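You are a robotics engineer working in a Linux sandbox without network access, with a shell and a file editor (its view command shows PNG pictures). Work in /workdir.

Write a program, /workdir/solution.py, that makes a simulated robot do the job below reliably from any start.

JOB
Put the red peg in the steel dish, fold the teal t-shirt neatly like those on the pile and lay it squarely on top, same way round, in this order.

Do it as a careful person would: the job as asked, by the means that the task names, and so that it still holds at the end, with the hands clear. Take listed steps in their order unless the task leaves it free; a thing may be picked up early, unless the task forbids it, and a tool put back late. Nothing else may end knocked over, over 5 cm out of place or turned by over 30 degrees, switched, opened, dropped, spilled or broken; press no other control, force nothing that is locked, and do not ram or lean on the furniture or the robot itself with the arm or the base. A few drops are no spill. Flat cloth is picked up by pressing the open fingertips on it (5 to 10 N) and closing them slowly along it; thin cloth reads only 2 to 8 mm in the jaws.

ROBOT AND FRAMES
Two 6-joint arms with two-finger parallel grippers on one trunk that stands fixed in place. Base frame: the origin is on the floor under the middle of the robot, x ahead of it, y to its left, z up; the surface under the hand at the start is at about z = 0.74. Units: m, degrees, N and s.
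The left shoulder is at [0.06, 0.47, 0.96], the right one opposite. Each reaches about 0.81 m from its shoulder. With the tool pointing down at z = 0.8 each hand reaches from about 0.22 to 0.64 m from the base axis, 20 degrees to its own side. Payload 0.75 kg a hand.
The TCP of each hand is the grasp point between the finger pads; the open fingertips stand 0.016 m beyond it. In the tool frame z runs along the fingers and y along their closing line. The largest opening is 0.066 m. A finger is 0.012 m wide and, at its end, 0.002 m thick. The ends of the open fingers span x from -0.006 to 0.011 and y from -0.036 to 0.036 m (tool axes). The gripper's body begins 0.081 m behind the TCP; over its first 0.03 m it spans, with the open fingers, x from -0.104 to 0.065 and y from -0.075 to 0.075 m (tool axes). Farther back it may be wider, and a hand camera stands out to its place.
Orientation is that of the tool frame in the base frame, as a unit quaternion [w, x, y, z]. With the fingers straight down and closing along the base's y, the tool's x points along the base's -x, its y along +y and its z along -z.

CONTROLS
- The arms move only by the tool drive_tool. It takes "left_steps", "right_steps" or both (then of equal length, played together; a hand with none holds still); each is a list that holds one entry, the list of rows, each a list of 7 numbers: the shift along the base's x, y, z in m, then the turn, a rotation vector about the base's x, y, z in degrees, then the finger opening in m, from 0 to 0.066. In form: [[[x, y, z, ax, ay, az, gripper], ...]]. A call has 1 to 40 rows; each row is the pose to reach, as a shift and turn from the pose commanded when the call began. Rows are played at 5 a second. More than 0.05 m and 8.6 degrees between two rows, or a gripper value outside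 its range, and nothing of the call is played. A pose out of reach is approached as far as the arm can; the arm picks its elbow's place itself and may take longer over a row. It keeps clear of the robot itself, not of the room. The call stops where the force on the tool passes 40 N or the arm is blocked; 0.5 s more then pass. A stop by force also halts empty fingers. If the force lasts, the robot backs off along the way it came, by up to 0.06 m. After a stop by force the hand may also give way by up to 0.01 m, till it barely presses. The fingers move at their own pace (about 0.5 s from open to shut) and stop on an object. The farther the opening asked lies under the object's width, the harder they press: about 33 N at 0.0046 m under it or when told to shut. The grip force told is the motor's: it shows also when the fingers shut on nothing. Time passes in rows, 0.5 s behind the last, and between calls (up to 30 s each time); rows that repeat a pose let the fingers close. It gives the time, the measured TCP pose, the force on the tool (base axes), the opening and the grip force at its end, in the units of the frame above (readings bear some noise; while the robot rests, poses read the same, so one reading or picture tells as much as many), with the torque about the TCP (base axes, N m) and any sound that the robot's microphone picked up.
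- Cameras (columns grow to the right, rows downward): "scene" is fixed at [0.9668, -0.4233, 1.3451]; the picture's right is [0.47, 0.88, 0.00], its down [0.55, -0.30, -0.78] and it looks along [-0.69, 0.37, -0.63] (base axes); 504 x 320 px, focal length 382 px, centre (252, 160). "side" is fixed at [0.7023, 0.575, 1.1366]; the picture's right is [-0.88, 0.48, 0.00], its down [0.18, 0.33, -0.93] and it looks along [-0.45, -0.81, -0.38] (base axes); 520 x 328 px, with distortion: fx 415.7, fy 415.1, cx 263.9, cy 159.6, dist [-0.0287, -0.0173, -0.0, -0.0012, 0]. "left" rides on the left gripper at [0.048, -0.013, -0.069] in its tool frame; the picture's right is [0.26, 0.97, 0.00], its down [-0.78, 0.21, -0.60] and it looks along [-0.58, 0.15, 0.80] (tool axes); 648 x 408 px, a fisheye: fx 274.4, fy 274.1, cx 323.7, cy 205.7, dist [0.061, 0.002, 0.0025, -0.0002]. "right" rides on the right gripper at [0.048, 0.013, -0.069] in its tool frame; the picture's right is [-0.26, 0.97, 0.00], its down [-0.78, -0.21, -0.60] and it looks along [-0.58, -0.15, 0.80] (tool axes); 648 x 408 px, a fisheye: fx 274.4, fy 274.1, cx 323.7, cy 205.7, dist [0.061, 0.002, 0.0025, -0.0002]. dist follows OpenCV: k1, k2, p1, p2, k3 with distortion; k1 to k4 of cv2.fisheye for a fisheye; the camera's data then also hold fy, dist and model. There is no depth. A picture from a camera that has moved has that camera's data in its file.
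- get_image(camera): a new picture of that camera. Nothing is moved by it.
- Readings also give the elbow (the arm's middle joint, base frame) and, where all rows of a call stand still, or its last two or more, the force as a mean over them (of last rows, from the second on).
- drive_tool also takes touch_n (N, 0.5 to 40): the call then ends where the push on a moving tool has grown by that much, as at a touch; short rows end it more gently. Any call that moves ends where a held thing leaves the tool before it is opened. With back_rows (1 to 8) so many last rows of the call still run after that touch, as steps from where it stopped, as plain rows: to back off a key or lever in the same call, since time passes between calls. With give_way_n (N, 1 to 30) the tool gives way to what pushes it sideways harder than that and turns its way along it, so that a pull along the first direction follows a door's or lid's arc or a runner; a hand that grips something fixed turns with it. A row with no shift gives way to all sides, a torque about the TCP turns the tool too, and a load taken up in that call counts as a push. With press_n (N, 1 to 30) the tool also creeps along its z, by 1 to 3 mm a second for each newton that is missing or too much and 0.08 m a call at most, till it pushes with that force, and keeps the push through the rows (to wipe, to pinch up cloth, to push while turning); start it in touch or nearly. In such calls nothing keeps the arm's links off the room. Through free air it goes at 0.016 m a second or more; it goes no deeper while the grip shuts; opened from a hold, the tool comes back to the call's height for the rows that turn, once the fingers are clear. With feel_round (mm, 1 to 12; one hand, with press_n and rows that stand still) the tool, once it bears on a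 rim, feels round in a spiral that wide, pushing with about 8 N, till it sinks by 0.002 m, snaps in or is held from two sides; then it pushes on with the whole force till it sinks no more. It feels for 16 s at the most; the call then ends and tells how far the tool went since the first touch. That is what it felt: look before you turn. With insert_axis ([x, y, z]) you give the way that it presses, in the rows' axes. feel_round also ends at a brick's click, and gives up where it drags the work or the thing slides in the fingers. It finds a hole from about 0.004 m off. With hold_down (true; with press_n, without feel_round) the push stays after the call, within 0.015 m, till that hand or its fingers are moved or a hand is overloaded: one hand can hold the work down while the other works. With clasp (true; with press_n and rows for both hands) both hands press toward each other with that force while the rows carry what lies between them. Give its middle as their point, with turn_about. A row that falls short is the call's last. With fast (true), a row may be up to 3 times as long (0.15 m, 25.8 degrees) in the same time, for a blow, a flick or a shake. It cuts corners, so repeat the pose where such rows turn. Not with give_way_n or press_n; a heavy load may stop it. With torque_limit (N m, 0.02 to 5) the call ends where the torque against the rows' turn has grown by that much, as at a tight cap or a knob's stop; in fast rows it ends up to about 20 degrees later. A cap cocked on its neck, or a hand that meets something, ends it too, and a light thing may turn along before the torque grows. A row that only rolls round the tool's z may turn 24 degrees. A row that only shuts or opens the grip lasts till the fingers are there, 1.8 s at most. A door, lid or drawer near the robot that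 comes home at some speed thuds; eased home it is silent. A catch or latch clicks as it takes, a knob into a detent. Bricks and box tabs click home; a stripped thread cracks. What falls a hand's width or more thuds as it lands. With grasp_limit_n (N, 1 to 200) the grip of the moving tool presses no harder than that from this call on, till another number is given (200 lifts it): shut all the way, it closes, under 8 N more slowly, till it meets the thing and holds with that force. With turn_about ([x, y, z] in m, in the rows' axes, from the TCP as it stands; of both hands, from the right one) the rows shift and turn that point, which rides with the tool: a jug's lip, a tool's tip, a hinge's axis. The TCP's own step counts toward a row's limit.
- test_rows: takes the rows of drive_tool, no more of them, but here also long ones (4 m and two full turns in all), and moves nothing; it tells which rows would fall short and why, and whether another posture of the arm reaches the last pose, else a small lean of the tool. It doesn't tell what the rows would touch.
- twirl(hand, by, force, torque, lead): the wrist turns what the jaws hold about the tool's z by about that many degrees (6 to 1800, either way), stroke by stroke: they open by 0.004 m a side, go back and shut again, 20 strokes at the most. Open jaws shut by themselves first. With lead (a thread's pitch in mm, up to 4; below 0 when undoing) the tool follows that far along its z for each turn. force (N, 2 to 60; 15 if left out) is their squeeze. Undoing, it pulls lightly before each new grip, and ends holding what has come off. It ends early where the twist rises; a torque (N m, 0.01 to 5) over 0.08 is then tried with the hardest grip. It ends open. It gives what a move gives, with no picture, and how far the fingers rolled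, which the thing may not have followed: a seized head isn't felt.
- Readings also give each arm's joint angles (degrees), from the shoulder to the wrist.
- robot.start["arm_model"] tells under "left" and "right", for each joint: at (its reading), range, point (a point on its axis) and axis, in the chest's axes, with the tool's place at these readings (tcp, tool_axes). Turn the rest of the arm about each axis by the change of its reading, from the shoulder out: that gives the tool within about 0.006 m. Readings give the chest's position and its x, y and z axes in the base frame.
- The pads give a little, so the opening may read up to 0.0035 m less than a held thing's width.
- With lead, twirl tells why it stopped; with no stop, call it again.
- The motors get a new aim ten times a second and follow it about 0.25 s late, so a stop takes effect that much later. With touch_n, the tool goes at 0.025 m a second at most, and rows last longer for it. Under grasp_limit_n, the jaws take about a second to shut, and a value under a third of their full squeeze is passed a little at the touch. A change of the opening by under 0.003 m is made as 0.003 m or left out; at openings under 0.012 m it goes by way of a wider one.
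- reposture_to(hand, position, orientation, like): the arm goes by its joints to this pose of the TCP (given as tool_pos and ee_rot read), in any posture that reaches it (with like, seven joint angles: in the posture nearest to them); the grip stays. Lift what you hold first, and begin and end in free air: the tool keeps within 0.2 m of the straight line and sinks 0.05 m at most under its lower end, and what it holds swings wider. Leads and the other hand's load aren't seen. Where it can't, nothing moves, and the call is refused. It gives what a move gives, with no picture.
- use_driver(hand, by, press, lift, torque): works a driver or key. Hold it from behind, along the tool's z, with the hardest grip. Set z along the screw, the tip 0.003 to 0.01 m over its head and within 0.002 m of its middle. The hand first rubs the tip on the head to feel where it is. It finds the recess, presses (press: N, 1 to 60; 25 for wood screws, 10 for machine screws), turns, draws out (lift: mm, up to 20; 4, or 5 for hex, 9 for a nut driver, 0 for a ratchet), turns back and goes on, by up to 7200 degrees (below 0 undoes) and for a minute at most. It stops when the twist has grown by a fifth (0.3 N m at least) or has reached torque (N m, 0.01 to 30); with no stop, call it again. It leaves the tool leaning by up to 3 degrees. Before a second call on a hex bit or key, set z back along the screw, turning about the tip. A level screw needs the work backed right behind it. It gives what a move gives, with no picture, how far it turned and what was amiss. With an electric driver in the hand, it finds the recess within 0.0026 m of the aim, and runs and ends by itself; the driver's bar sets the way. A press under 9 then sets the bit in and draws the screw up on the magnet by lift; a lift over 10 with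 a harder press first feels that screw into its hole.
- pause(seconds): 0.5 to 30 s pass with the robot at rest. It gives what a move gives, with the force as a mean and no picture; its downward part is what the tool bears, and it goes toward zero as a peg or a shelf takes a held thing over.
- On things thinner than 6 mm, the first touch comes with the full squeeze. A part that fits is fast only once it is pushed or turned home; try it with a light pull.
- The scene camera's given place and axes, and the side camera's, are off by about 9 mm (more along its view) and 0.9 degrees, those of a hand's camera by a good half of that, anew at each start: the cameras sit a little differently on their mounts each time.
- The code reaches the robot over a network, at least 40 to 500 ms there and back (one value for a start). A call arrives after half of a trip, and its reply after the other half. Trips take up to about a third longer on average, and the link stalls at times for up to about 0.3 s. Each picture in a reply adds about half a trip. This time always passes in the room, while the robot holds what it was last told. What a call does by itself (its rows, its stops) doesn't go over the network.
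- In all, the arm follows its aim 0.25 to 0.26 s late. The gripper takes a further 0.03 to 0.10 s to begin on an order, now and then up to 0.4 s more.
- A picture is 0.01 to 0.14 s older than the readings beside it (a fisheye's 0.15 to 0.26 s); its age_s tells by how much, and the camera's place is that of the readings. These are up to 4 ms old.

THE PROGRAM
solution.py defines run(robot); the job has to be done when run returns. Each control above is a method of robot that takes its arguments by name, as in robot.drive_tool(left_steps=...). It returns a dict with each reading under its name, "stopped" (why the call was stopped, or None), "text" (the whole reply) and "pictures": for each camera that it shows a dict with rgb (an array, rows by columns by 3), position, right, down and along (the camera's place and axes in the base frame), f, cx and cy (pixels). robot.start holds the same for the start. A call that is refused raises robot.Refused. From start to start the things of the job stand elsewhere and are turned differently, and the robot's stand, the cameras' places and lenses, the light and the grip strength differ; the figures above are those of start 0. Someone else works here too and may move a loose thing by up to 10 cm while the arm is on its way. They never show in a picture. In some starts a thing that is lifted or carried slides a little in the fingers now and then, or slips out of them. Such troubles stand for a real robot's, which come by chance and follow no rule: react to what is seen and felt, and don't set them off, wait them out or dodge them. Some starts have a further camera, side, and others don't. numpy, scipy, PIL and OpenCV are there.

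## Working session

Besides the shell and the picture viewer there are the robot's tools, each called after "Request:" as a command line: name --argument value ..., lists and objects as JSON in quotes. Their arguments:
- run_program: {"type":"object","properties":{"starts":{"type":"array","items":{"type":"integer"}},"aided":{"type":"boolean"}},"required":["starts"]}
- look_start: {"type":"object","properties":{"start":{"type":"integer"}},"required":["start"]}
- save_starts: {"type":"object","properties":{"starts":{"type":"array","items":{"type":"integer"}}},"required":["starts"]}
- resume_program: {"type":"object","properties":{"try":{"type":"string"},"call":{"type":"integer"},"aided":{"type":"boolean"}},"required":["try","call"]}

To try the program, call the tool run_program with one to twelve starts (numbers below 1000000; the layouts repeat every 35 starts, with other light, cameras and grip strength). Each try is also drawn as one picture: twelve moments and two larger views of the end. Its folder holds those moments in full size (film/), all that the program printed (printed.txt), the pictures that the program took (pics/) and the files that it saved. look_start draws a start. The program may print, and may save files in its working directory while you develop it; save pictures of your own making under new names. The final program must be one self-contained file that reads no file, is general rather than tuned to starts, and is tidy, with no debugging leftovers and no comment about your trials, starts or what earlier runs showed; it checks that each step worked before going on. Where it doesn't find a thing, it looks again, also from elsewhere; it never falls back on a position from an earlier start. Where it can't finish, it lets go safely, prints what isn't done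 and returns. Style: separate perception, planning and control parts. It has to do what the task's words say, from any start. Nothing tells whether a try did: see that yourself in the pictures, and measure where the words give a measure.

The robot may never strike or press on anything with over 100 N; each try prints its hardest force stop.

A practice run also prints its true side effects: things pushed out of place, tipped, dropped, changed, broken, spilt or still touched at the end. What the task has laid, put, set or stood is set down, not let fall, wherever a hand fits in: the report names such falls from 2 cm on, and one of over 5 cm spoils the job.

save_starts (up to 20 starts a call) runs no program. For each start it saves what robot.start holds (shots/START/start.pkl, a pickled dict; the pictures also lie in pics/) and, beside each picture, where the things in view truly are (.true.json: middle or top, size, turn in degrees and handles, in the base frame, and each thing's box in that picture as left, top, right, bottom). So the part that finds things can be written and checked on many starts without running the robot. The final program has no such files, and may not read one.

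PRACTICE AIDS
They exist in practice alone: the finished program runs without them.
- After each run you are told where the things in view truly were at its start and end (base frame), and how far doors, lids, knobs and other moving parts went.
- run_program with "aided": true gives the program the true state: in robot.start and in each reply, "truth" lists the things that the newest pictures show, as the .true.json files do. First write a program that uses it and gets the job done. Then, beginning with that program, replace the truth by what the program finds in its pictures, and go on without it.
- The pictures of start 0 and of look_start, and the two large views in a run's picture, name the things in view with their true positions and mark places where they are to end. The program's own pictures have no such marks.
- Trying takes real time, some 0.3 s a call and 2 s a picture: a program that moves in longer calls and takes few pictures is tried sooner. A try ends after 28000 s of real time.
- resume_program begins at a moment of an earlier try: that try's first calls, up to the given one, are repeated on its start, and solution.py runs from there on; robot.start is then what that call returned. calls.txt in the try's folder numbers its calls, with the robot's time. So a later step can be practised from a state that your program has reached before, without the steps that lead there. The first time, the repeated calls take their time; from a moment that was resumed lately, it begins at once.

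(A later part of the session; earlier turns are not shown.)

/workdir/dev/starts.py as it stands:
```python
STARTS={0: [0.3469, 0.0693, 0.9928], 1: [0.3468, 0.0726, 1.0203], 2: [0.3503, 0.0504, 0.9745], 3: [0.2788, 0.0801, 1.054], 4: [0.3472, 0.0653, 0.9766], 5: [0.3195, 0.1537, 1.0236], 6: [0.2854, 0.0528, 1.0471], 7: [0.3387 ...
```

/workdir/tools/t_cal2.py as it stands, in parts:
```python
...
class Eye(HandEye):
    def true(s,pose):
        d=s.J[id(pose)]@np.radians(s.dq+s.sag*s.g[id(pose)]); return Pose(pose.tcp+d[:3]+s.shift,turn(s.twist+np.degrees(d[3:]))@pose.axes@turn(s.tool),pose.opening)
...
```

```bash
cd /workdir && cat dev/dbg.py dev/x1.py; cat tools/mk.sh tools/dry.py
```

```text
import pickle,time
LOG=open('log.txt','w')
def log(*a): print(*a,file=LOG,flush=True)
BODY=np.array([[x,y,z] for x,yy in((-0.104,0.04),(-0.03,0.075),(0.065,0.075)) for y in(-yy,yy) for z in(-0.081,-0.111)])
PICS=[]; TAG=['']
def tag(t): TAG[0]=t; log('==',t)
def truth(r,name):
    for t in r.get('truth',[]):
        if t['name']==name: return t
_cf=Arm.command_for
def cf(s,pose):
    c=_cf(s,pose); q=s.aim_joints; e=np.linalg.norm(s.chain.forward(q)[0]+s.eye.error(s.aim_jacobian)[:3]-pose.tcp)
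    if e>0.006 or q[1]>67.5 or q[2]<12: log('  UNREACHABLE',s.hand,np.round(pose.tcp,3),round(e,3),q.round())
    if abs(q[4])<15: log('  WRIST',s.hand,np.round(pose.tcp,3),q.round())
    if abs(q[5])>168: log('  ROLL',s.hand,np.round(pose.tcp,3),q.round())
    B=pose.tcp+BODY@pose.axes.T
    if ((B[:,0]<0.162)&(B[:,2]<0.905)).any(): log('  PLATE',s.hand,np.round(pose.tcp,3))
    if B[:,2].min()<0.755: log('  TABLE',s.hand,np.round(pose.tcp,3))
    return c
Arm.command_for=cf
_mv=Rig.move; NCALL=[0]
def mv(s,paths,**kw):
    ok=_mv(s,paths,**kw); r=s.reply
    for h in paths:
        a=s[h]; log(f"t={r['clock']:.1f} {h} tip {np.round(a.tip,3)} err {np.round((a.pose.tcp-a.aim.tcp)*1000)} dR {np.round(turn_between(a.aim.axes,a.pose.axes),1)} F {a.force} w {r[h+'_width']}")
    ex=[l for l in r['text'].split('\n') if l and not l.startswith(('clock','left_','right_','chest','left joints','right joints','stops so far'))]
    if ex or not ok: log('  !!',ok,r['stopped'],ex)
    return ok
Rig.move=mv
_vw=Rig.view
def vw(s,hand,reply=None):
    v=_vw(s,hand,reply); PICS.append((TAG[0],hand,v)); sh=truth(s.shown,'teal t-shirt')
    if sh and str(sh)!=getattr(s,'lastsh',''): s.lastsh=str(sh); log('  truth',{k:x for k,x in sh.items() if k not in('name','corners','box')})
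    return v
Rig.view=vw
def scene(rig):
    r=rig.robot.get_image(camera='scene')
    if 'pictures' in r: PICS.append((TAG[0],'scene',r['pictures']['scene']))
def dump():
    out=[]
    for t,h,v in PICS:
        if isinstance(v,dict): out.append((t,h,v)); continue
        p=v.pose; A=v.lens_axes@p.axes.T
        out.append((t,h,dict(rgb=v.rgb,position=v.cast(np.zeros(3))[0],right=A[0],down=A[1],along=A[2],f=v.focal[0],fy=v.focal[1],cx=v.centre[0],cy=v.centre[1],dist=v.distortion,model='fisheye',clear=np.packbits(v.clear),
            raw=dict(reading=tuple(v.reading),jacobian=v.jacobian,lens=v.lens,lens_axes=v.lens_axes,values=v.eye.values,mount=v.eye.mount))))
    pickle.dump(out,open('pics.pkl','wb'))
def show(g,q=None): log('  SHIRT',g.frame.origin.round(3),round(g.frame.angle,1),{k:np.round(v,3).tolist() for k,v in g.folds.items()},'q',q and round(q,2))
def which(robot):
    return min(STARTS,key=lambda k:np.abs(np.array(STARTS[k])-robot.start['left_tool_pos']).sum())
def run(robot):
    import traceback
    try: main(robot)
    except Exception:
        log(traceback.format_exc()); print('EXC',traceback.format_exc().split('\n')[-2])
    finally: dump()
def legs(paths,i): return {h:p[i] for h,p in paths.items()}
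def survey(rig,spots,yaws=(0,0),h=0.27):
    rig.move({k:hand_pose(p,h,y) for k,p,y in zip(HANDS,spots,yaws)})
    return [rig.view(k) for k in HANDS]
def do_calibrate(rig):
    tag('cal'); views=[rig.view(h,rig.robot.start) for h in HANDS]
    for l,r in ((((0.32,0.20),0.27,0,0),((0.30,-0.15),0.27,0,0)),(((0.50,0.22),0.20,0,12),((0.48,-0.14),0.20,20,15)),(((0.50,0.27),0.16,-80,20),((0.45,-0.10),0.18,80,25)),(((0.29,0.30),0.14,-60,10),((0.30,-0.05),0.14,60,15))):
        rig.move({'left':hand_pose(*l),'right':hand_pose(*r)}); views+=[rig.view(h) for h in HANDS]
    for h in HANDS: rig[h].eye.mount=find_mount([v for v in views if v.eye is rig[h].eye])
    shirt,q=calibrate(views,[rig[h].eye for h in HANDS]); show(shirt,q); log('  scale',shirt.scale,[rig[h].eye.values.round(3) for h in HANDS])
    return shirt
def slide(rig,shirt,G,spots,yaws,press=-0.010):
    P=slide_paths(shirt.frame,G,spots,yaws,(shirt.thickness,press+shirt.thickness/2))
    rig.move(legs(P,0)); rig.move(legs(P,1),step=0.03,touching=True)
    return shirt.but(G)
def relocate(rig,shirt,spots,t,**kw):
    tag(t); s,q=search(survey(rig,spots,**kw),shirt); show(s,q); return s
def grip_all(rig,shirt,specs,V,t):
    """specs: hand -> (s,t, inward angle in shirt, facing, tilt, bite)"""
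    def make(h,F):
        s,tt,a,f,tilt,bite=specs[h]; return EdgeGrip(h,F(s,tt),F.angle+a,f,tilt,bite,V.get('g',0.045),V.get('l0',5))
    G={h:make(h,shirt.frame) for h in specs}; Fs={}
    rig.move({h:g.at_edge(0.04+shirt.thickness)._replace(opening=OPEN) for h,g in G.items()}); tag(t+' hover')
    for h in specs:
        s,q=align([rig.view(h)],shirt,near=specs[h][:2],reach=0.015,slack=0.003); g=make(h,s.frame); log('  local',h,((g.edge-G[h].edge)*1000).round(),round(q,2)); G[h]=g; Fs[h]=s.frame
    rig.move({h:g.at_edge(0.02+shirt.thickness) for h,g in G.items()})
    d=V.get('press',-0.008)
    rig.move({h:g.at_edge(d) for h,g in G.items()},step=0.012,touching=True)
    log('  bite',{h:round(float((rig[h].tip[:2]-g.edge)@heading(g.inward)+g.opening/2),4) for h,g in G.items()})
    rig.move({h:g.at_edge(d,0.0) for h,g in G.items()},rows=7,touching=True)
    tag(t+' pinch'); [rig.view(h) for h in specs]
    return G,Fs
def let_go(rig,hands,direction,V):
    g=V.get('gr',0.014); d=np.r_[direction,0]; P={}
    for h in hands:
        a=rig[h].aim; up=np.array([0,0,g/2*abs(a.axes[2,1])]); k=V.get('comb',0.03)
        P[h]=[Pose(a.tcp+up,a.axes,g)]*4+[Pose(a.tcp+up+d*k*w,a.axes,g) for w in(1/3,2/3,1)]+[Pose(a.tcp+up+d*k+[0,0,z],a.axes,g) for z in(0.025,0.06)]
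    rig.move(P)
def sidefold(rig,shirt,sg,V,t):
    w=V.get('w',0.088); sk=V.get('skew',0); k=shirt.scale; sc=V.get('sc',0.30); b=V.get('bite',0.02)
    specs={'left':(sc*k,sg*(0.237+(sc-0.30)*0.571)*k,-sg*(90-sk),-sg,V.get('tl',2),V.get('biteL',b)),'right':(0.025,sg*0.167*k,-sg*90,sg,V.get('tr',10),b)}
    G,Fs=grip_all(rig,shirt,specs,V,t); P={}
    for h,g in G.items():
        s,tt=Fs[h].local(g.spot); P[h]=g.carry(arch(g.spot,Fs[h](s,sg*2*w-tt),V.get('rise',0.7),V.get('z1',0.014)),V.get('l1',18) if h=='right' else (5 if sg>0 else 0),-2*sg*sk if h=='left' else 0)
    rig.move(P,step=0.03); tag(t+' over'); [rig.view(h) for h in G]
    let_go(rig,HANDS,-sg*shirt.frame.across,V)
    return shirt.but(**{'left' if sg>0 else 'right':np.array([sg*0.094]*2)})
def halffold(rig,shirt,V):
    mid=(shirt.folds['left'][0]+shirt.folds['right'][0])/2; b=V.get('hb',0.025); tt=V.get('ht',0.062)
    specs={'left':(0,mid+tt,0,1,-16,b),'right':(0,mid-tt,0,-1,-16,b)}
    G,Fs=grip_all(rig,shirt,specs,V,'half'); F=shirt.frame; H=V.get('H',0.25)
    P={h:[tip_pose(g.spot-0.02*F.along*w,0.004+H*w,g.axes(g.tilt,g.lean),0) for w in np.linspace(0,1,10)[1:]] for h,g in G.items()}
    rig.move(P); tag('half lifted'); scene(rig)
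    sh=truth(rig.robot.get_image(camera='scene'),'teal t-shirt')
    neck=F.local(sh['neck'])[0] if sh else 0.26
    log('  neck at',round(neck,3)); end=neck-V.get('short',0.005)-b; fold=neck-0.218
    P={}
    for h,g in G.items():
        t0=F.local(g.spot)[1]
        P[h]=g.carry([np.r_[F(fold+(end-fold)*np.sin(a),t0),0.025+0.165*np.cos(a)*(1-0.25*np.sin(a))] for a in np.linspace(0,np.pi/2,9)],V.get('hl',5))
    rig.move(P,step=0.03); tag('half over'); [rig.view(h) for h in G]
    let_go(rig,HANDS,F.along,{**V,'comb':0.02})
    return shirt.but(F.moved(neck-0.436,0),waist=np.array([0.215,0.215]))
VAR={0:{},3:dict(skew=15),6:dict(l0=0,bite=0.016),7:dict(l0=10,bite=0.025),9:dict(skew=15,biteL=0.03,gr=0.03,comb=0.015),11:dict(l0=8,z1=0.01,rise=0.55),4:dict(biteL=0.055,l0=0,g=0.04),1:dict(l0=10,rise=0.9,press=-0.014,comb=0.02)}
def main(robot):
    rig=Rig(robot); V=VAR.get(which(robot),{}); log(V)
    if 1:
        shirt=do_calibrate(rig); tag('slide1')
        shirt=slide(rig,shirt,Frame((0.478,-0.085),84),{'left':(0.33,0.07),'right':(0.06,-0.07)},{'left':-30,'right':10})
        shirt=relocate(rig,shirt,((0.36,0.18),(0.36,-0.15)),'rot')
        shirt=sidefold(rig,shirt,1,V,'near')
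        shirt=relocate(rig,shirt,((0.44,0.20),(0.44,-0.13)),'near'); tag('slide2')
        shirt=slide(rig,shirt,Frame((0.335,-0.11),89),{'left':(0.39,-0.03),'right':(0.06,-0.04)},{'left':-30,'right':40})
        shirt=relocate(rig,shirt,((0.38,0.18),(0.38,-0.15)),'slid')
        shirt=sidefold(rig,shirt,-1,V,'far')
        shirt=relocate(rig,shirt,((0.34,0.18),(0.36,-0.13)),'far'); scene(rig); tag('slide3')
        shirt=slide(rig,shirt,Frame((0.265,0.0),0),{'left':(0.24,0.05),'right':(0.05,-0.05)},{'left':74,'right':34})
        shirt=relocate(rig,shirt,((0.52,0.17),(0.33,-0.15)),'strip',yaws=(-60,60),h=0.22)
        shirt=halffold(rig,shirt,V)
        shirt=relocate(rig,shirt,((0.42,0.14),(0.36,-0.14)),'half',yaws=(-70,70),h=0.2); scene(rig)
#!/bin/bash
cd /workdir; cat src/[0-3]*.py dev/starts.py dev/dbg.py "$@" > solution.py
# offline check: perfect robot, perception stubbed out
import sys,os,pickle,numpy as np,importlib.util,json,glob
from scipy.spatial.transform import Rotation as Rot
class Fake:
    class Refused(Exception): pass
    def __init__(s,k,S):
        s.start=pickle.load(open(f'/workdir/shots/{k}/start.pkl','rb')); s.T={}; s.S=S
        for f in glob.glob(f'/workdir/shots/{k}/pics/*.true.json'):
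            for t in json.load(open(f))['things']: s.T[t['name']]=t
        s.r=dict(s.start); s.r['text']=''; s.r['stopped']=None; s.K={h:S.Chain(s.start,h) for h in S.HANDS}
    def drive_tool(s,left_steps=None,right_steps=None,**kw):
        r=dict(s.r); tr={}
        for h,st in(('left',left_steps),('right',right_steps)):
            q=r[h+'_ee_rot']; R=Rot.from_quat([*q[1:],q[0]]); p=np.array(r[h+'_tool_pos']); tr[h]=[(p,R)]*40
            if st:
                a=np.array(st[0]); n=len(a); assert n<=40
                assert np.linalg.norm(np.diff(np.vstack([np.zeros(3),a[:,:3]]),axis=0),axis=1).max()<=0.05
                tr[h]=[(p+x[:3],Rot.from_rotvec(x[3:6],degrees=True)*R) for x in a]
                j=np.array(r[h+'_joint angles'])[[0,1,3,4,5,6]]
                for p,R in tr[h][::3]+tr[h][-1:]: j=s.K[h].inverse(s.S.Pose(p,R.as_matrix(),0),j)[0]
                r[h+'_joint angles']=np.insert(j,2,0)
                r[h+'_tool_pos']=p.tolist(); q=R.as_quat(); r[h+'_ee_rot']=[q[3],*q[:3]]; r[h+'_width']=max(0.003,a[-1,6])
        B=np.array([[x,y,z] for x,yy in((-0.104,0.04),(-0.06,0.04),(-0.03,0.075),(0.02,0.075),(0.065,0.075)) for y in(-yy,0,yy) for z in(-0.081,-0.115,-0.15)]+[[0,y,z] for y in(-.036,.036) for z in(0.016,-0.03)])
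        g=min(np.linalg.norm((tr['left'][i][0]+tr['left'][i][1].apply(B))[:,None]-(tr['right'][i][0]+tr['right'][i][1].apply(B)),axis=-1).min() for i in range(n))
        if g<0.04: s.S.log('  HANDS CLOSE',round(g,3))
        r['clock']+=n*0.2+0.6; s.r=r; return r
    def get_image(s,camera): return {'pictures':s.start['pictures'],'text':''}
    def pause(s,seconds): return s.r
for k in map(int,sys.argv[1].split(',')):
    os.chdir('/tmp'); sp=importlib.util.spec_from_file_location('S','/workdir/solution.py'); S=importlib.util.module_from_spec(sp); sp.loader.exec_module(S)
    f=Fake(k,S); sh=f.T['teal t-shirt']; oc=np.array(sh['own_corners'])[:,:2]; hem=(oc[0]+oc[1])/2
    S.Arm.LAG=np.zeros(6); S.dump=lambda:0; S.find_mount=lambda v:np.zeros(3); S.FAKE=f
    S.calibrate=lambda v,e:(S.Garment(S.Frame(hem,S.bearing(np.array(sh['neck'][:2])-hem)),1.0),1.0)
    S.align=lambda v,g,**k:(g,1.0); S.search=lambda v,g,*a,**k:(g,1.0)
    if os.path.exists('/workdir/tools/stubs.py'): exec(open('/workdir/tools/stubs.py').read())
    S.run(f); t=''; bad={}
    for l in open('/tmp/log.txt').read().split('\n'):
        if l.startswith('=='): t=l
        if l.startswith(('  UNR','  PLA','  TAB','  HAN','  WRI','  ROL')): bad.setdefault((t,*l.split()[:2]),[]).append(l)
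    print('start',k,'clock %.0f'%f.r['clock']); [print('  ',k[0],len(b),b[len(b)//2]) for k,b in bad.items()]
```

```bash
cd /workdir && cat tools/top.py tools/show.py; python3 tools/top.py 009 0,3,6,7,9,11 4 1000 0.2,0.68,-0.24,0.24 strip half
```

```text
import sys,pickle; sys.path.insert(0,'tools')
from geo import *; from montage import montage
# top.py run starts cols scale x0,x1,y0,y1[,z] tag...
def fuse(ps,box,z,res=0.001):
    x0,x1,y0,y1=box; X,Y=np.meshgrid(np.arange(x1,x0,-res),np.arange(y1,y0,-res),indexing='ij'); P=np.stack([X,Y,np.full_like(X,z)],-1)
    best=np.zeros(X.shape); out=np.zeros((*X.shape,3),np.uint8)
    for p in ps:
        uv=project(p,P).astype(np.float32); clear=np.unpackbits(p['clear'])[:408*648].reshape(408,648)
        d=P-p['position']; w=cv2.remap(clear,uv[...,0],uv[...,1],cv2.INTER_NEAREST)*abs(d[...,2])/np.linalg.norm(d,axis=-1)**2
        im=cv2.remap(p['rgb'],uv[...,0],uv[...,1],cv2.INTER_CUBIC); m=w>best; out[m]=im[m]; best[m]=w[m]
    out=out[:,:,::-1].copy()
    for x in np.arange(np.ceil(x0*10),x1*10)/10:
        for y in np.arange(np.ceil(y0*10),y1*10)/10: cv2.circle(out,(int((y1-y)/res),int((x1-x)/res)),1,(0,0,255),-1)
    return out
if __name__=='__main__':
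    run,starts,cols,scale=sys.argv[1],sys.argv[2].split(','),int(sys.argv[3]),float(sys.argv[4]); box=list(map(float,sys.argv[5].split(','))); z=box[4] if len(box)>4 else 0.748
    ims=[];labs=[]
    for s in starts:
        A=pickle.load(open(f'runs/{run}_start{s}/pics.pkl','rb'))
        for t in sys.argv[6:]:
            ims.append(fuse([p for tag,c,p in A if tag==t and c!='scene'],box[:4],z)); labs.append(f'{s} {t}')
    cv2.imwrite('viz/m1.png',montage(ims,cols,scale,labs))
import sys,pickle,glob; sys.path.insert(0,'tools')
from geo import *; from montage import montage
# usage: show.py run starts(comma) cols scale filter...
run,starts,cols,scale=sys.argv[1],sys.argv[2].split(','),int(sys.argv[3]),float(sys.argv[4]); flt=sys.argv[5:]
ims=[];labs=[]
for s in starts:
    for tag,cam,p in pickle.load(open(f'runs/{run}_start{s}/pics.pkl','rb')):
        lab=f'{s} {tag} {cam}'
        if not flt or any(f in lab for f in flt): ims.append(p['rgb'][:,:,::-1].copy()); labs.append(lab)
cv2.imwrite('viz/m1.png',montage(ims,cols,scale,labs))Traceback (most recent call last):
  File "/workdir/tools/top.py", line 22, in <module>
    cv2.imwrite('viz/m1.png',montage(ims,cols,scale,labs))
                             ~~~~~~~^^^^^^^^^^^^^^^^^^^^^
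  File "/workdir/tools/montage.py", line 7, in montage
    im=cv2.resize(im,None,fx=scale,fy=scale,interpolation=cv2.INTER_AREA if scale<1 else cv2.INTER_CUBIC)
cv2.error: OpenCV(4.12.0) /io/opencv/modules/core/src/alloc.cpp:73: error: (-4:Insufficient memory) Failed to allocate 691200000000 bytes in function 'OutOfMemoryError'
```

View /workdir/viz/m1.png

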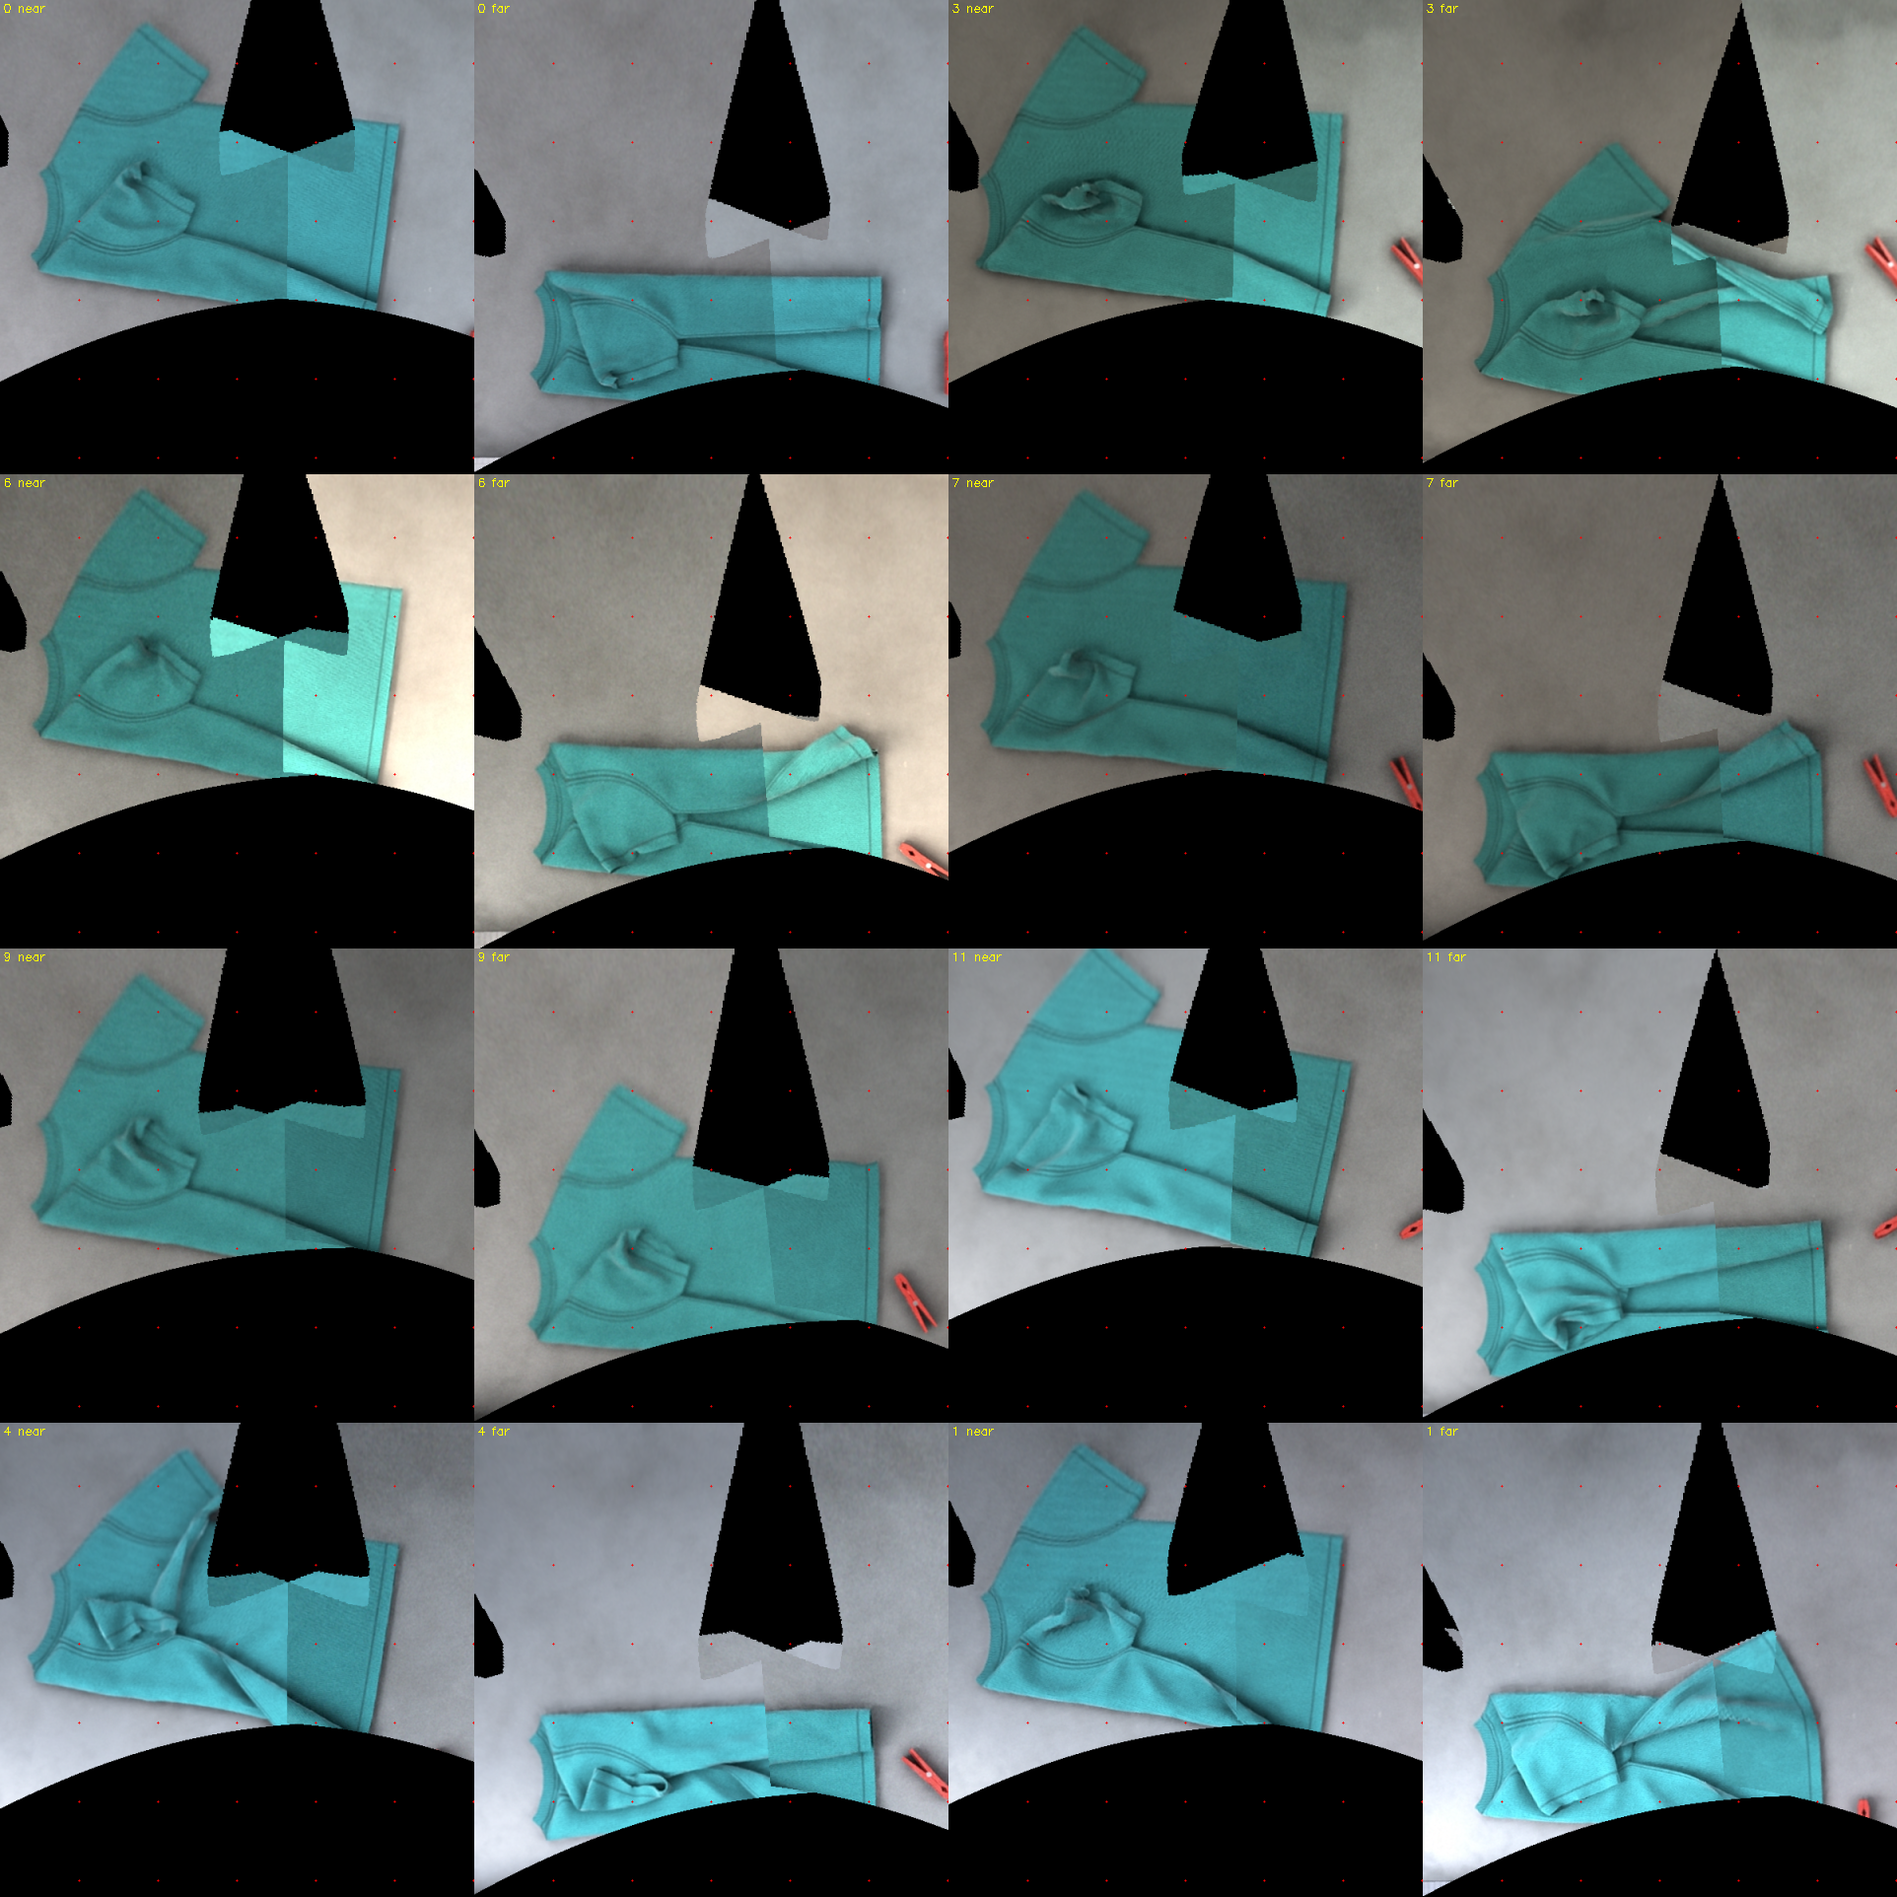

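```bash
cd /workdir && python3 tools/top.py 009 0,3,6,7,9,11 4 0.7 0.18,0.72,-0.27,0.27 strip half
```

```text
(no output)
```

View /workdir/viz/m1.png

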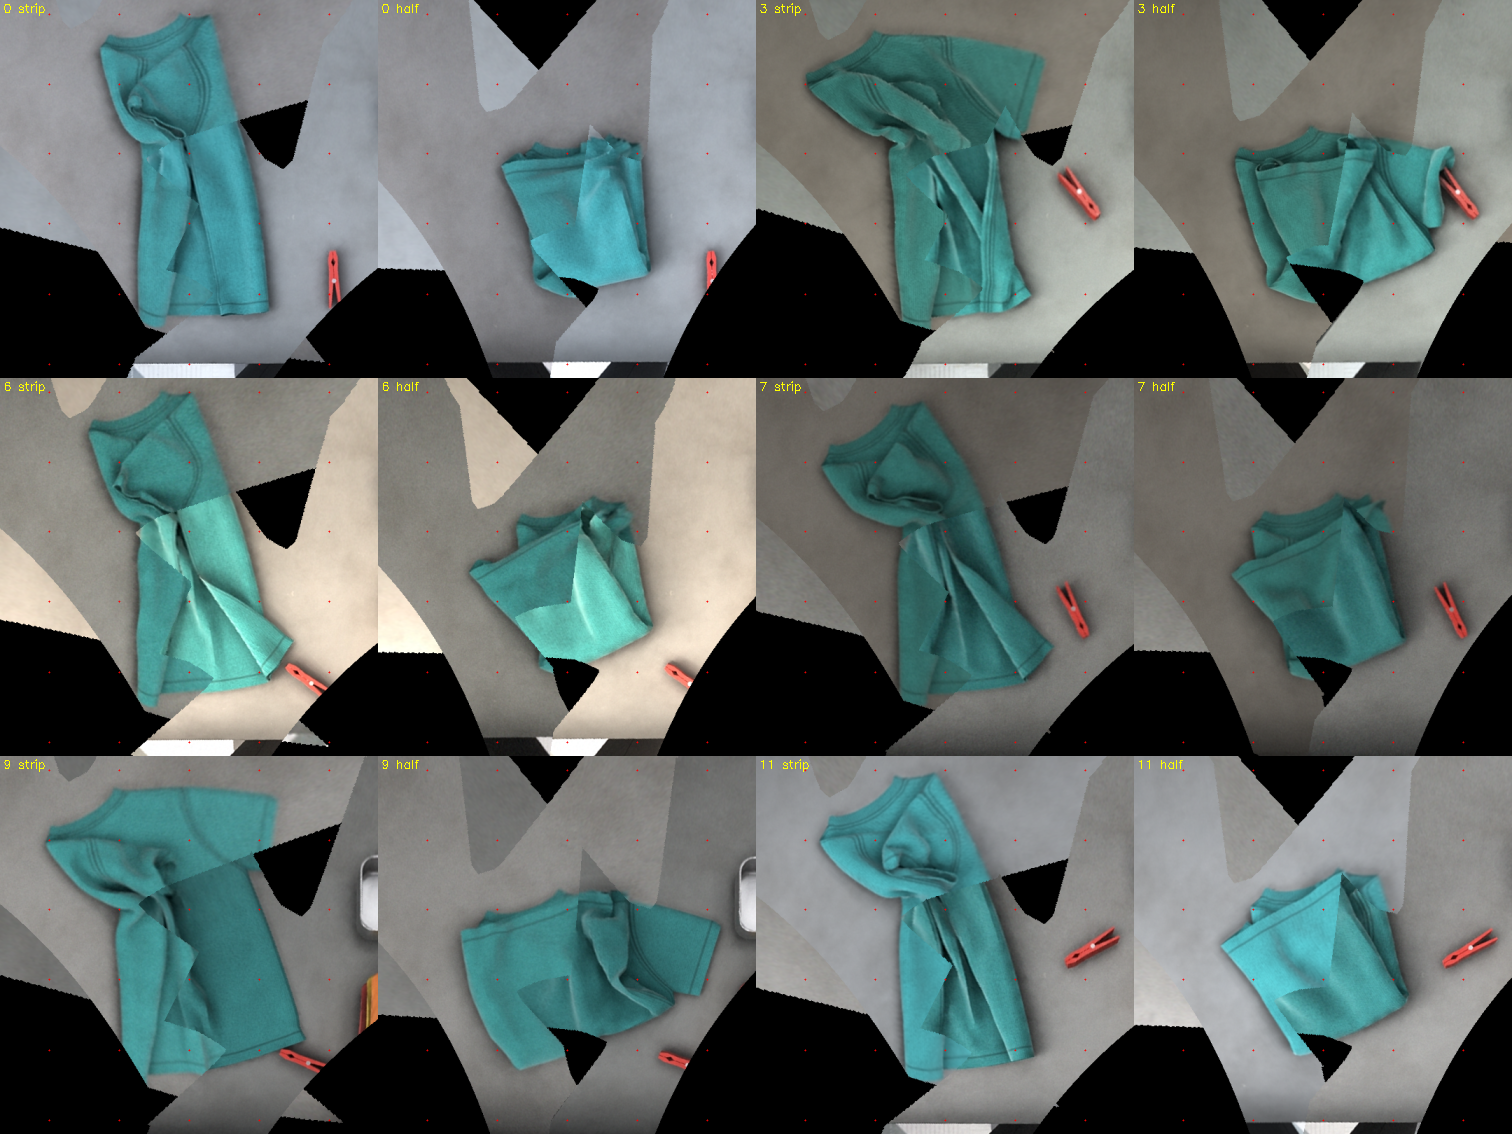

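```bash
cd /workdir && grep truth runs/009_start0/log.txt | tail -2; ls runs/009_start0; python3 - <<'E'
import json,glob
for f in glob.glob('shots/0/pics/*scene*.true.json'):
    for t in json.load(open(f))['things']: print({k:v for k,v in t.items() if k not in('box','corners')})
E
python3 tools/show.py 009 0,6,7 4 0.75 'half lifted' 'far over' 'half scene'
```

```text
  truth {'centre': [0.401, -0.023, 0.755], 'top_z': 0.787, 'own_corners': [[0.504, -0.042, 0.781], [0.464, 0.076, 0.767], [0.413, -0.095, 0.756], [0.423, 0.037, 0.756]], 'lies_open': 0.24, 'neck': [0.51, -0.014, 0.742]}
  truth {'centre': [0.402, -0.023, 0.754], 'top_z': 0.785, 'own_corners': [[0.517, -0.027, 0.744], [0.485, 0.08, 0.755], [0.413, -0.095, 0.756], [0.421, 0.037, 0.757]], 'lies_open': 0.25, 'neck': [0.51, -0.014, 0.742]}
calls.txt
film
film.png
log.txt
pics
pics.pkl
printed.txt
solution.py
{'name': 'red peg', 'centre': [0.318, -0.205, 0.748], 'size': [0.08, 0.017, 0.016], 'yaw': -177.0, 'tilt': 0, 'foot_top_z': [0.74, 0.756]}
{'name': 'tee dish', 'top': [0.56, -0.35, 0.744], 'size': [0.124, 0.094], 'yaw': -90.0}
{'name': 'teal t-shirt', 'centre': [0.492, 0.151, 0.742], 'top_z': 0.748, 'own_corners': [[0.312, -0.07, 0.742], [0.225, 0.252, 0.742], [0.537, 0.425, 0.743], [0.668, -0.062, 0.743]], 'lies_open': 1.0, 'neck': [0.688, 0.204, 0.742]}
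{'name': 'folded orange t-shirt', 'centre': [0.345, -0.433, 0.792], 'size': [0.189, 0.229, 0.021], 'yaw': -87.0, 'tilt': 0, 'foot_top_z': [0.782, 0.802]}
{'name': 'folded yellow t-shirt', 'centre': [0.358, -0.431, 0.771], 'size': [0.189, 0.229, 0.021], 'yaw': -86.0, 'tilt': 0, 'foot_top_z': [0.758, 0.783]}
{'name': 'steel dish', 'centre': [0.56, -0.35, 0.754], 'size': [0.13, 0.1, 0.028], 'yaw': -90.0, 'tilt': 0, 'foot_top_z': [0.74, 0.768]}
{'name': 'folded red t-shirt', 'centre': [0.351, -0.428, 0.75], 'size': [0.189, 0.229, 0.021], 'yaw': -89.0, 'tilt': 0, 'foot_top_z': [0.738, 0.762]}
{'name': 'red peg box', 'centre': [0.43, -0.605, 0.755], 'size': [0.09, 0.052, 0.03], 'yaw': -3.0, 'tilt': 0, 'foot_top_z': [0.74, 0.77]}
{'name': 'yellow laundry soap', 'centre': [0.295, -0.605, 0.755], 'size': [0.082, 0.052, 0.03], 'yaw': 3.0, 'tilt': 0, 'foot_top_z': [0.74, 0.77]}
{'name': 'green starch box', 'centre': [0.42, -0.7, 0.756], 'size': [0.085, 0.054, 0.032], 'yaw': 1.0, 'tilt': 0, 'foot_top_z': [0.74, 0.772]}
{'name': 'purple whitener bottle', 'centre': [0.53, -0.71, 0.775], 'size': [0.042, 0.042, 0.07], 'yaw': -90.0, 'tilt': 0, 'foot_top_z': [0.74, 0.81]}
```

View /workdir/viz/m1.png

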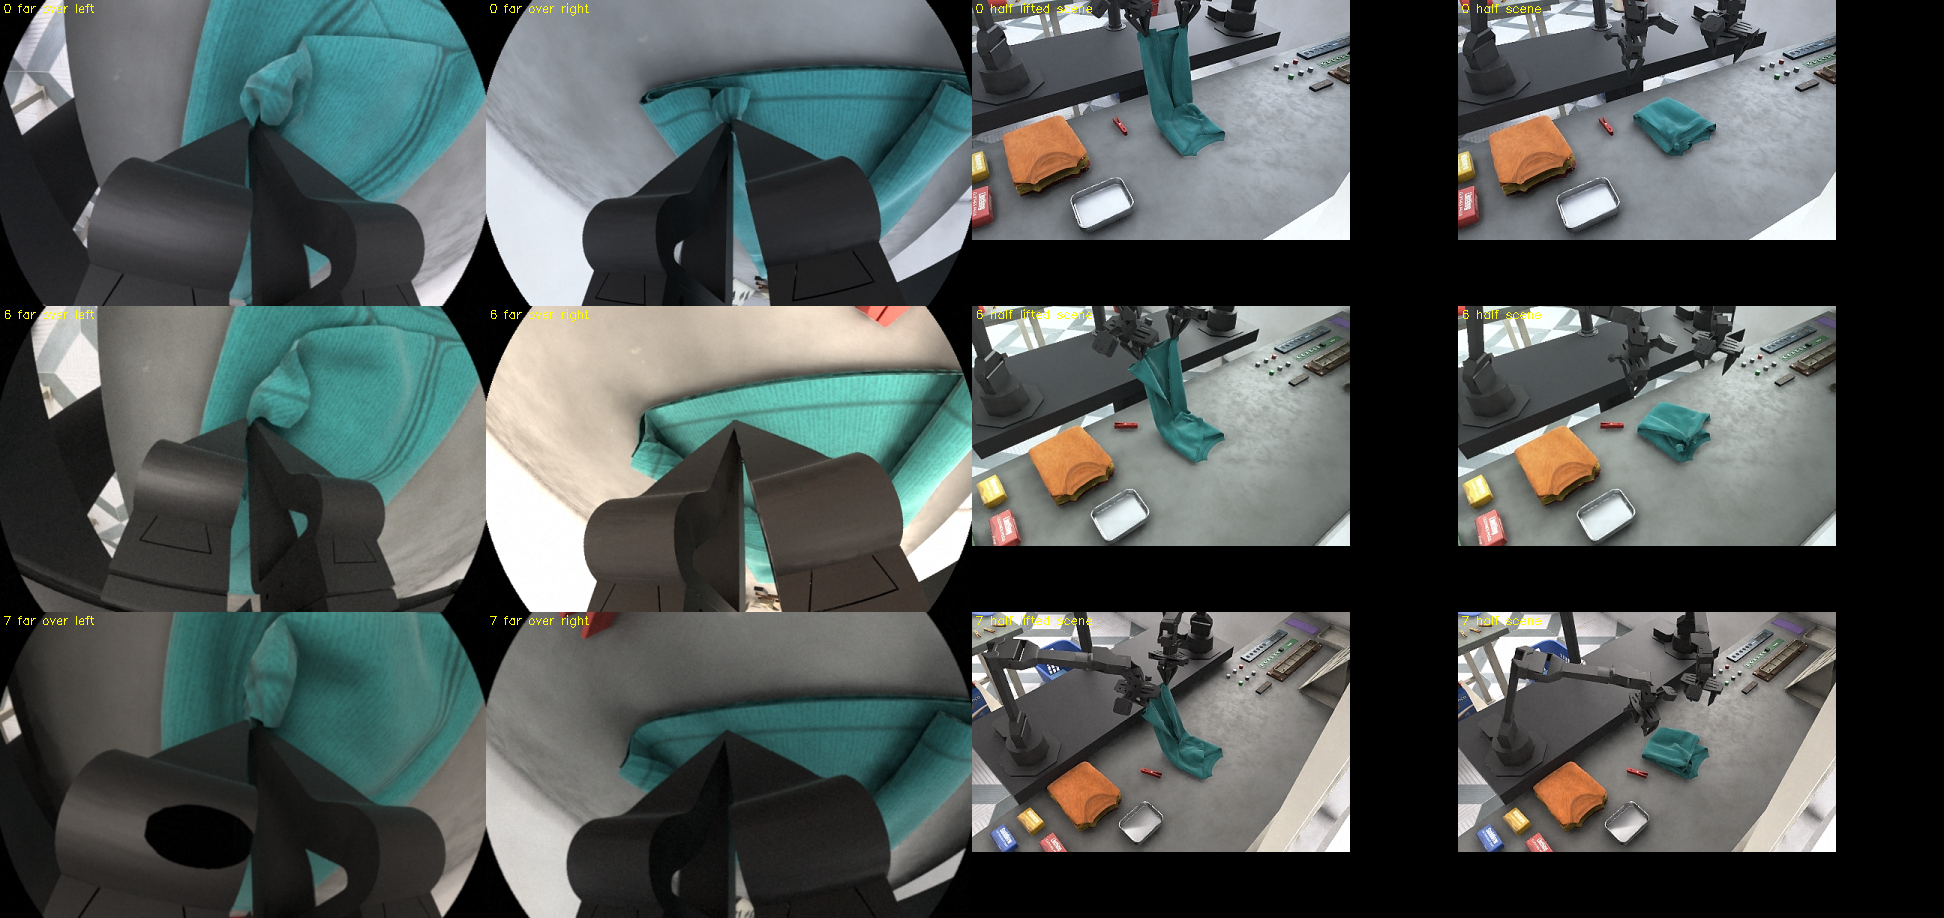

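```bash
cd /workdir && for s in 0 6 7 1 11 4; do echo "-- $s"; sed -n '/== far hover/,/== far$/p' runs/009_start$s/log.txt | grep -v truth | grep -E "right|bite|!!" | cut -c1-170; done; python3 tools/show.py 009 0,6,7,1 4 0.72 'far pinch right' 'far hover right' 'near pinch'
```

```text
-- 0
  local right [ 4. -0.] 1.0
t=71.5 right tip [ 0.514 -0.092  0.769] err [-2. -1. -4.] dR [ 0.3  0.7 -0.2] F [6.1 3.7 5.2] w 0.0449
  !! True None ['stops so far: 1, the hardest at 45 N']
t=73.2 right tip [ 0.516 -0.093  0.745] err [ 0. -2.  9.] dR [ 0.5  0.3 -0.3] F [-7.8 -6.8 14.7] w 0.0437
  !! True None ['stops so far: 1, the hardest at 45 N']
  bite {'left': 0.0169, 'right': 0.0198}
t=76.1 right tip [ 0.496 -0.089  0.745] err [ 2.  2. 10.] dR [ 0.7 -0.6 -0.1] F [21.3 12.2 -0.3] w 0.0019
  !! True None ['stops so far: 1, the hardest at 45 N']
t=82.3 right tip [ 0.376 -0.095  0.759] err [-1. -4.  4.] dR [-0.7 -0.1  0.9] F [3.9 3.5 6.1] w 0.0019
  !! True None ['stops so far: 1, the hardest at 45 N']
t=86.5 right tip [ 0.347 -0.087  0.82 ] err [0. 4. 3.] dR [-0.2  0.2 -0.1] F [-1.2 -3.1 -8. ] w 0.0139
  !! True None ['stops so far: 1, the hardest at 45 N']
-- 6
  local right [ 4. -1.] 1.0
t=58.2 right tip [ 0.517 -0.097  0.769] err [-0. -0. -2.] dR [ 0.5  0.6 -0. ] F [4.3 3.7 5.6] w 0.0449
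t=59.7 right tip [ 0.518 -0.098  0.743] err [ 1. -1. 10.] dR [ 0.6 -0.1 -0.2] F [-6.4 -3.9 15.5] w 0.0452
  bite {'left': 0.0141, 'right': 0.0153}
t=61.8 right tip [ 0.498 -0.095  0.743] err [ 3.  2. 10.] dR [ 0.8 -0.8 -0.1] F [19.7 13.4  0.6] w 0.0
t=66.8 right tip [ 0.368 -0.101  0.756] err [-2. -5.  1.] dR [-1.2 -0.3  0.8] F [2.7 3.5 5.5] w 0.0
t=70.0 right tip [ 0.343 -0.089  0.82 ] err [3. 6. 3.] dR [-0.4  0.2  0.1] F [-1.3 -2.1 -9.8] w 0.0139
-- 7
  local right [5. 1.] 1.0
t=62.9 right tip [ 0.514 -0.084  0.778] err [4. 0. 2.] dR [ 1.  -0.6 -0.3] F [2.  1.  5.2] w 0.0449
  !! True None ['stops so far: 2, the hardest at 52 N']
t=64.5 right tip [ 0.513 -0.085  0.749] err [ 3. -1. 11.] dR [ 0.8 -0.1 -0.5] F [-24.6 -14.5  16. ] w 0.0435
  !! True None ['stops so far: 2, the hardest at 52 N']
  bite {'left': 0.0207, 'right': 0.0219}
t=66.8 right tip [ 0.49  -0.083  0.747] err [ 2.  1. 12.] dR [ 1.1 -0.2 -0.5] F [20.6  8.5  1.2] w 0.0
  !! True None ['stops so far: 2, the hardest at 52 N']
t=72.0 right tip [ 0.374 -0.093  0.753] err [-4. -5. -2.] dR [-1.2  0.6  0.6] F [3.1 3.6 5.6] w 0.0
  !! True None ['stops so far: 2, the hardest at 52 N']
t=75.5 right tip [ 0.349 -0.085  0.82 ] err [1. 3. 3.] dR [-0.3  0.2  0.1] F [ 0.  -1.  -8.5] w 0.014
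  !! True None ['stops so far: 2, the hardest at 52 N']
-- 1
  local right [1. 1.] 1.0
t=57.4 right tip [ 0.522 -0.086  0.777] err [ 3. -2.  1.] dR [ 0.9  0.2 -0.1] F [-21.5 -11.4   6.2] w 0.045
  !! True None ['stops so far: 2, the hardest at 56 N']
t=59.1 right tip [ 0.523 -0.084  0.749] err [0. 0. 0.] dR [0. 0. 0.] F [1.5 0.6 2.4] w 0.044
  !! False stopped in row 4 (right hand): the force on the tool passed its limit at 40 N (the readings are from after the stop); the commanded pose is now the measured on
  bite {'left': 0.0145, 'right': 0.016}
t=61.2 right tip [ 0.499 -0.084  0.747] err [ 2.  0. 18.] dR [ 0.7 -1.  -0.6] F [21.3  9.8  0.3] w 0.0
  !! True None ['stops so far: 3, the hardest at 56 N']
t=67.2 right tip [ 0.373 -0.093  0.762] err [-4. -5.  7.] dR [-1.6 -0.   1.4] F [2.7 2.2 5.1] w 0.0
  !! True None ['stops so far: 3, the hardest at 56 N']
t=70.0 right tip [ 0.356 -0.084  0.822] err [-0.  4.  5.] dR [-0.8 -0.1 -0.2] F [ 0.2 -1.4 -8.6] w 0.0139
  !! True None ['stops so far: 3, the hardest at 56 N']
-- 11
  local right [3. 1.] 1.0
t=59.5 right tip [ 0.518 -0.089  0.776] err [ 3. -0.  1.] dR [ 0.6 -0.1 -0.1] F [4.6 2.5 4. ] w 0.0446
  !! True None ['stops so far: 2, the hardest at 46 N']
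t=61.1 right tip [ 0.518 -0.091  0.746] err [ 3. -1.  9.] dR [ 0.6 -0.2 -0.3] F [-11.2  -9.4  13.8] w 0.0437
  !! True None ['stops so far: 2, the hardest at 46 N']
  bite {'left': 0.0133, 'right': 0.0174}
t=63.2 right tip [ 0.494 -0.088  0.745] err [ 1.  1. 10.] dR [ 0.8 -0.  -0.2] F [19.8  8.9  1.2] w 0.0
  !! True None ['stops so far: 2, the hardest at 46 N']
t=68.2 right tip [ 0.367 -0.097  0.751] err [-4. -7. -0.] dR [-1.1  0.2  0.6] F [3.  1.9 5.9] w 0.0
  !! True None ['stops so far: 2, the hardest at 46 N']
t=71.4 right tip [ 0.342 -0.087  0.815] err [1. 3. 2.] dR [-0.3  0.2  0.3] F [ 0.5 -1.4 -8.3] w 0.014
  !! True None ['stops so far: 2, the hardest at 46 N']
-- 4
  local right [ 3. -0.] 1.0
t=55.5 right tip [ 0.52  -0.094  0.77 ] err [ 2. -1. -2.] dR [0.7 0.5 0.1] F [2.9 1.7 4.7] w 0.0398
  !! True None ['stops so far: 1, the hardest at 40 N']
t=57.0 right tip [ 0.52  -0.093  0.748] err [ 3. -0. 14.] dR [ 1.  -0.5 -0.6] F [-14.8 -12.   18.6] w 0.0401
  !! True None ['stops so far: 1, the hardest at 40 N']
  bite {'left': 0.0505, 'right': 0.0172}
t=59.0 right tip [ 0.501 -0.089  0.748] err [ 3.  4. 14.] dR [ 1.3 -1.1  0. ] F [18.5 12.3  3.7] w 0.0
  !! True None ['stops so far: 1, the hardest at 40 N']
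t=62.5 right tip [ 0.374 -0.094  0.755] err [-2. -3. -0.] dR [-1.2 -0.4  0.9] F [3.7 4.3 5.1] w 0.0
  !! True None ['stops so far: 1, the hardest at 40 N']
t=65.8 right tip [ 0.347 -0.084  0.821] err [1. 6. 4.] dR [-0.   0.1  0. ] F [-0.3 -1.8 -9.8] w 0.0139
  !! True None ['stops so far: 1, the hardest at 40 N']
```

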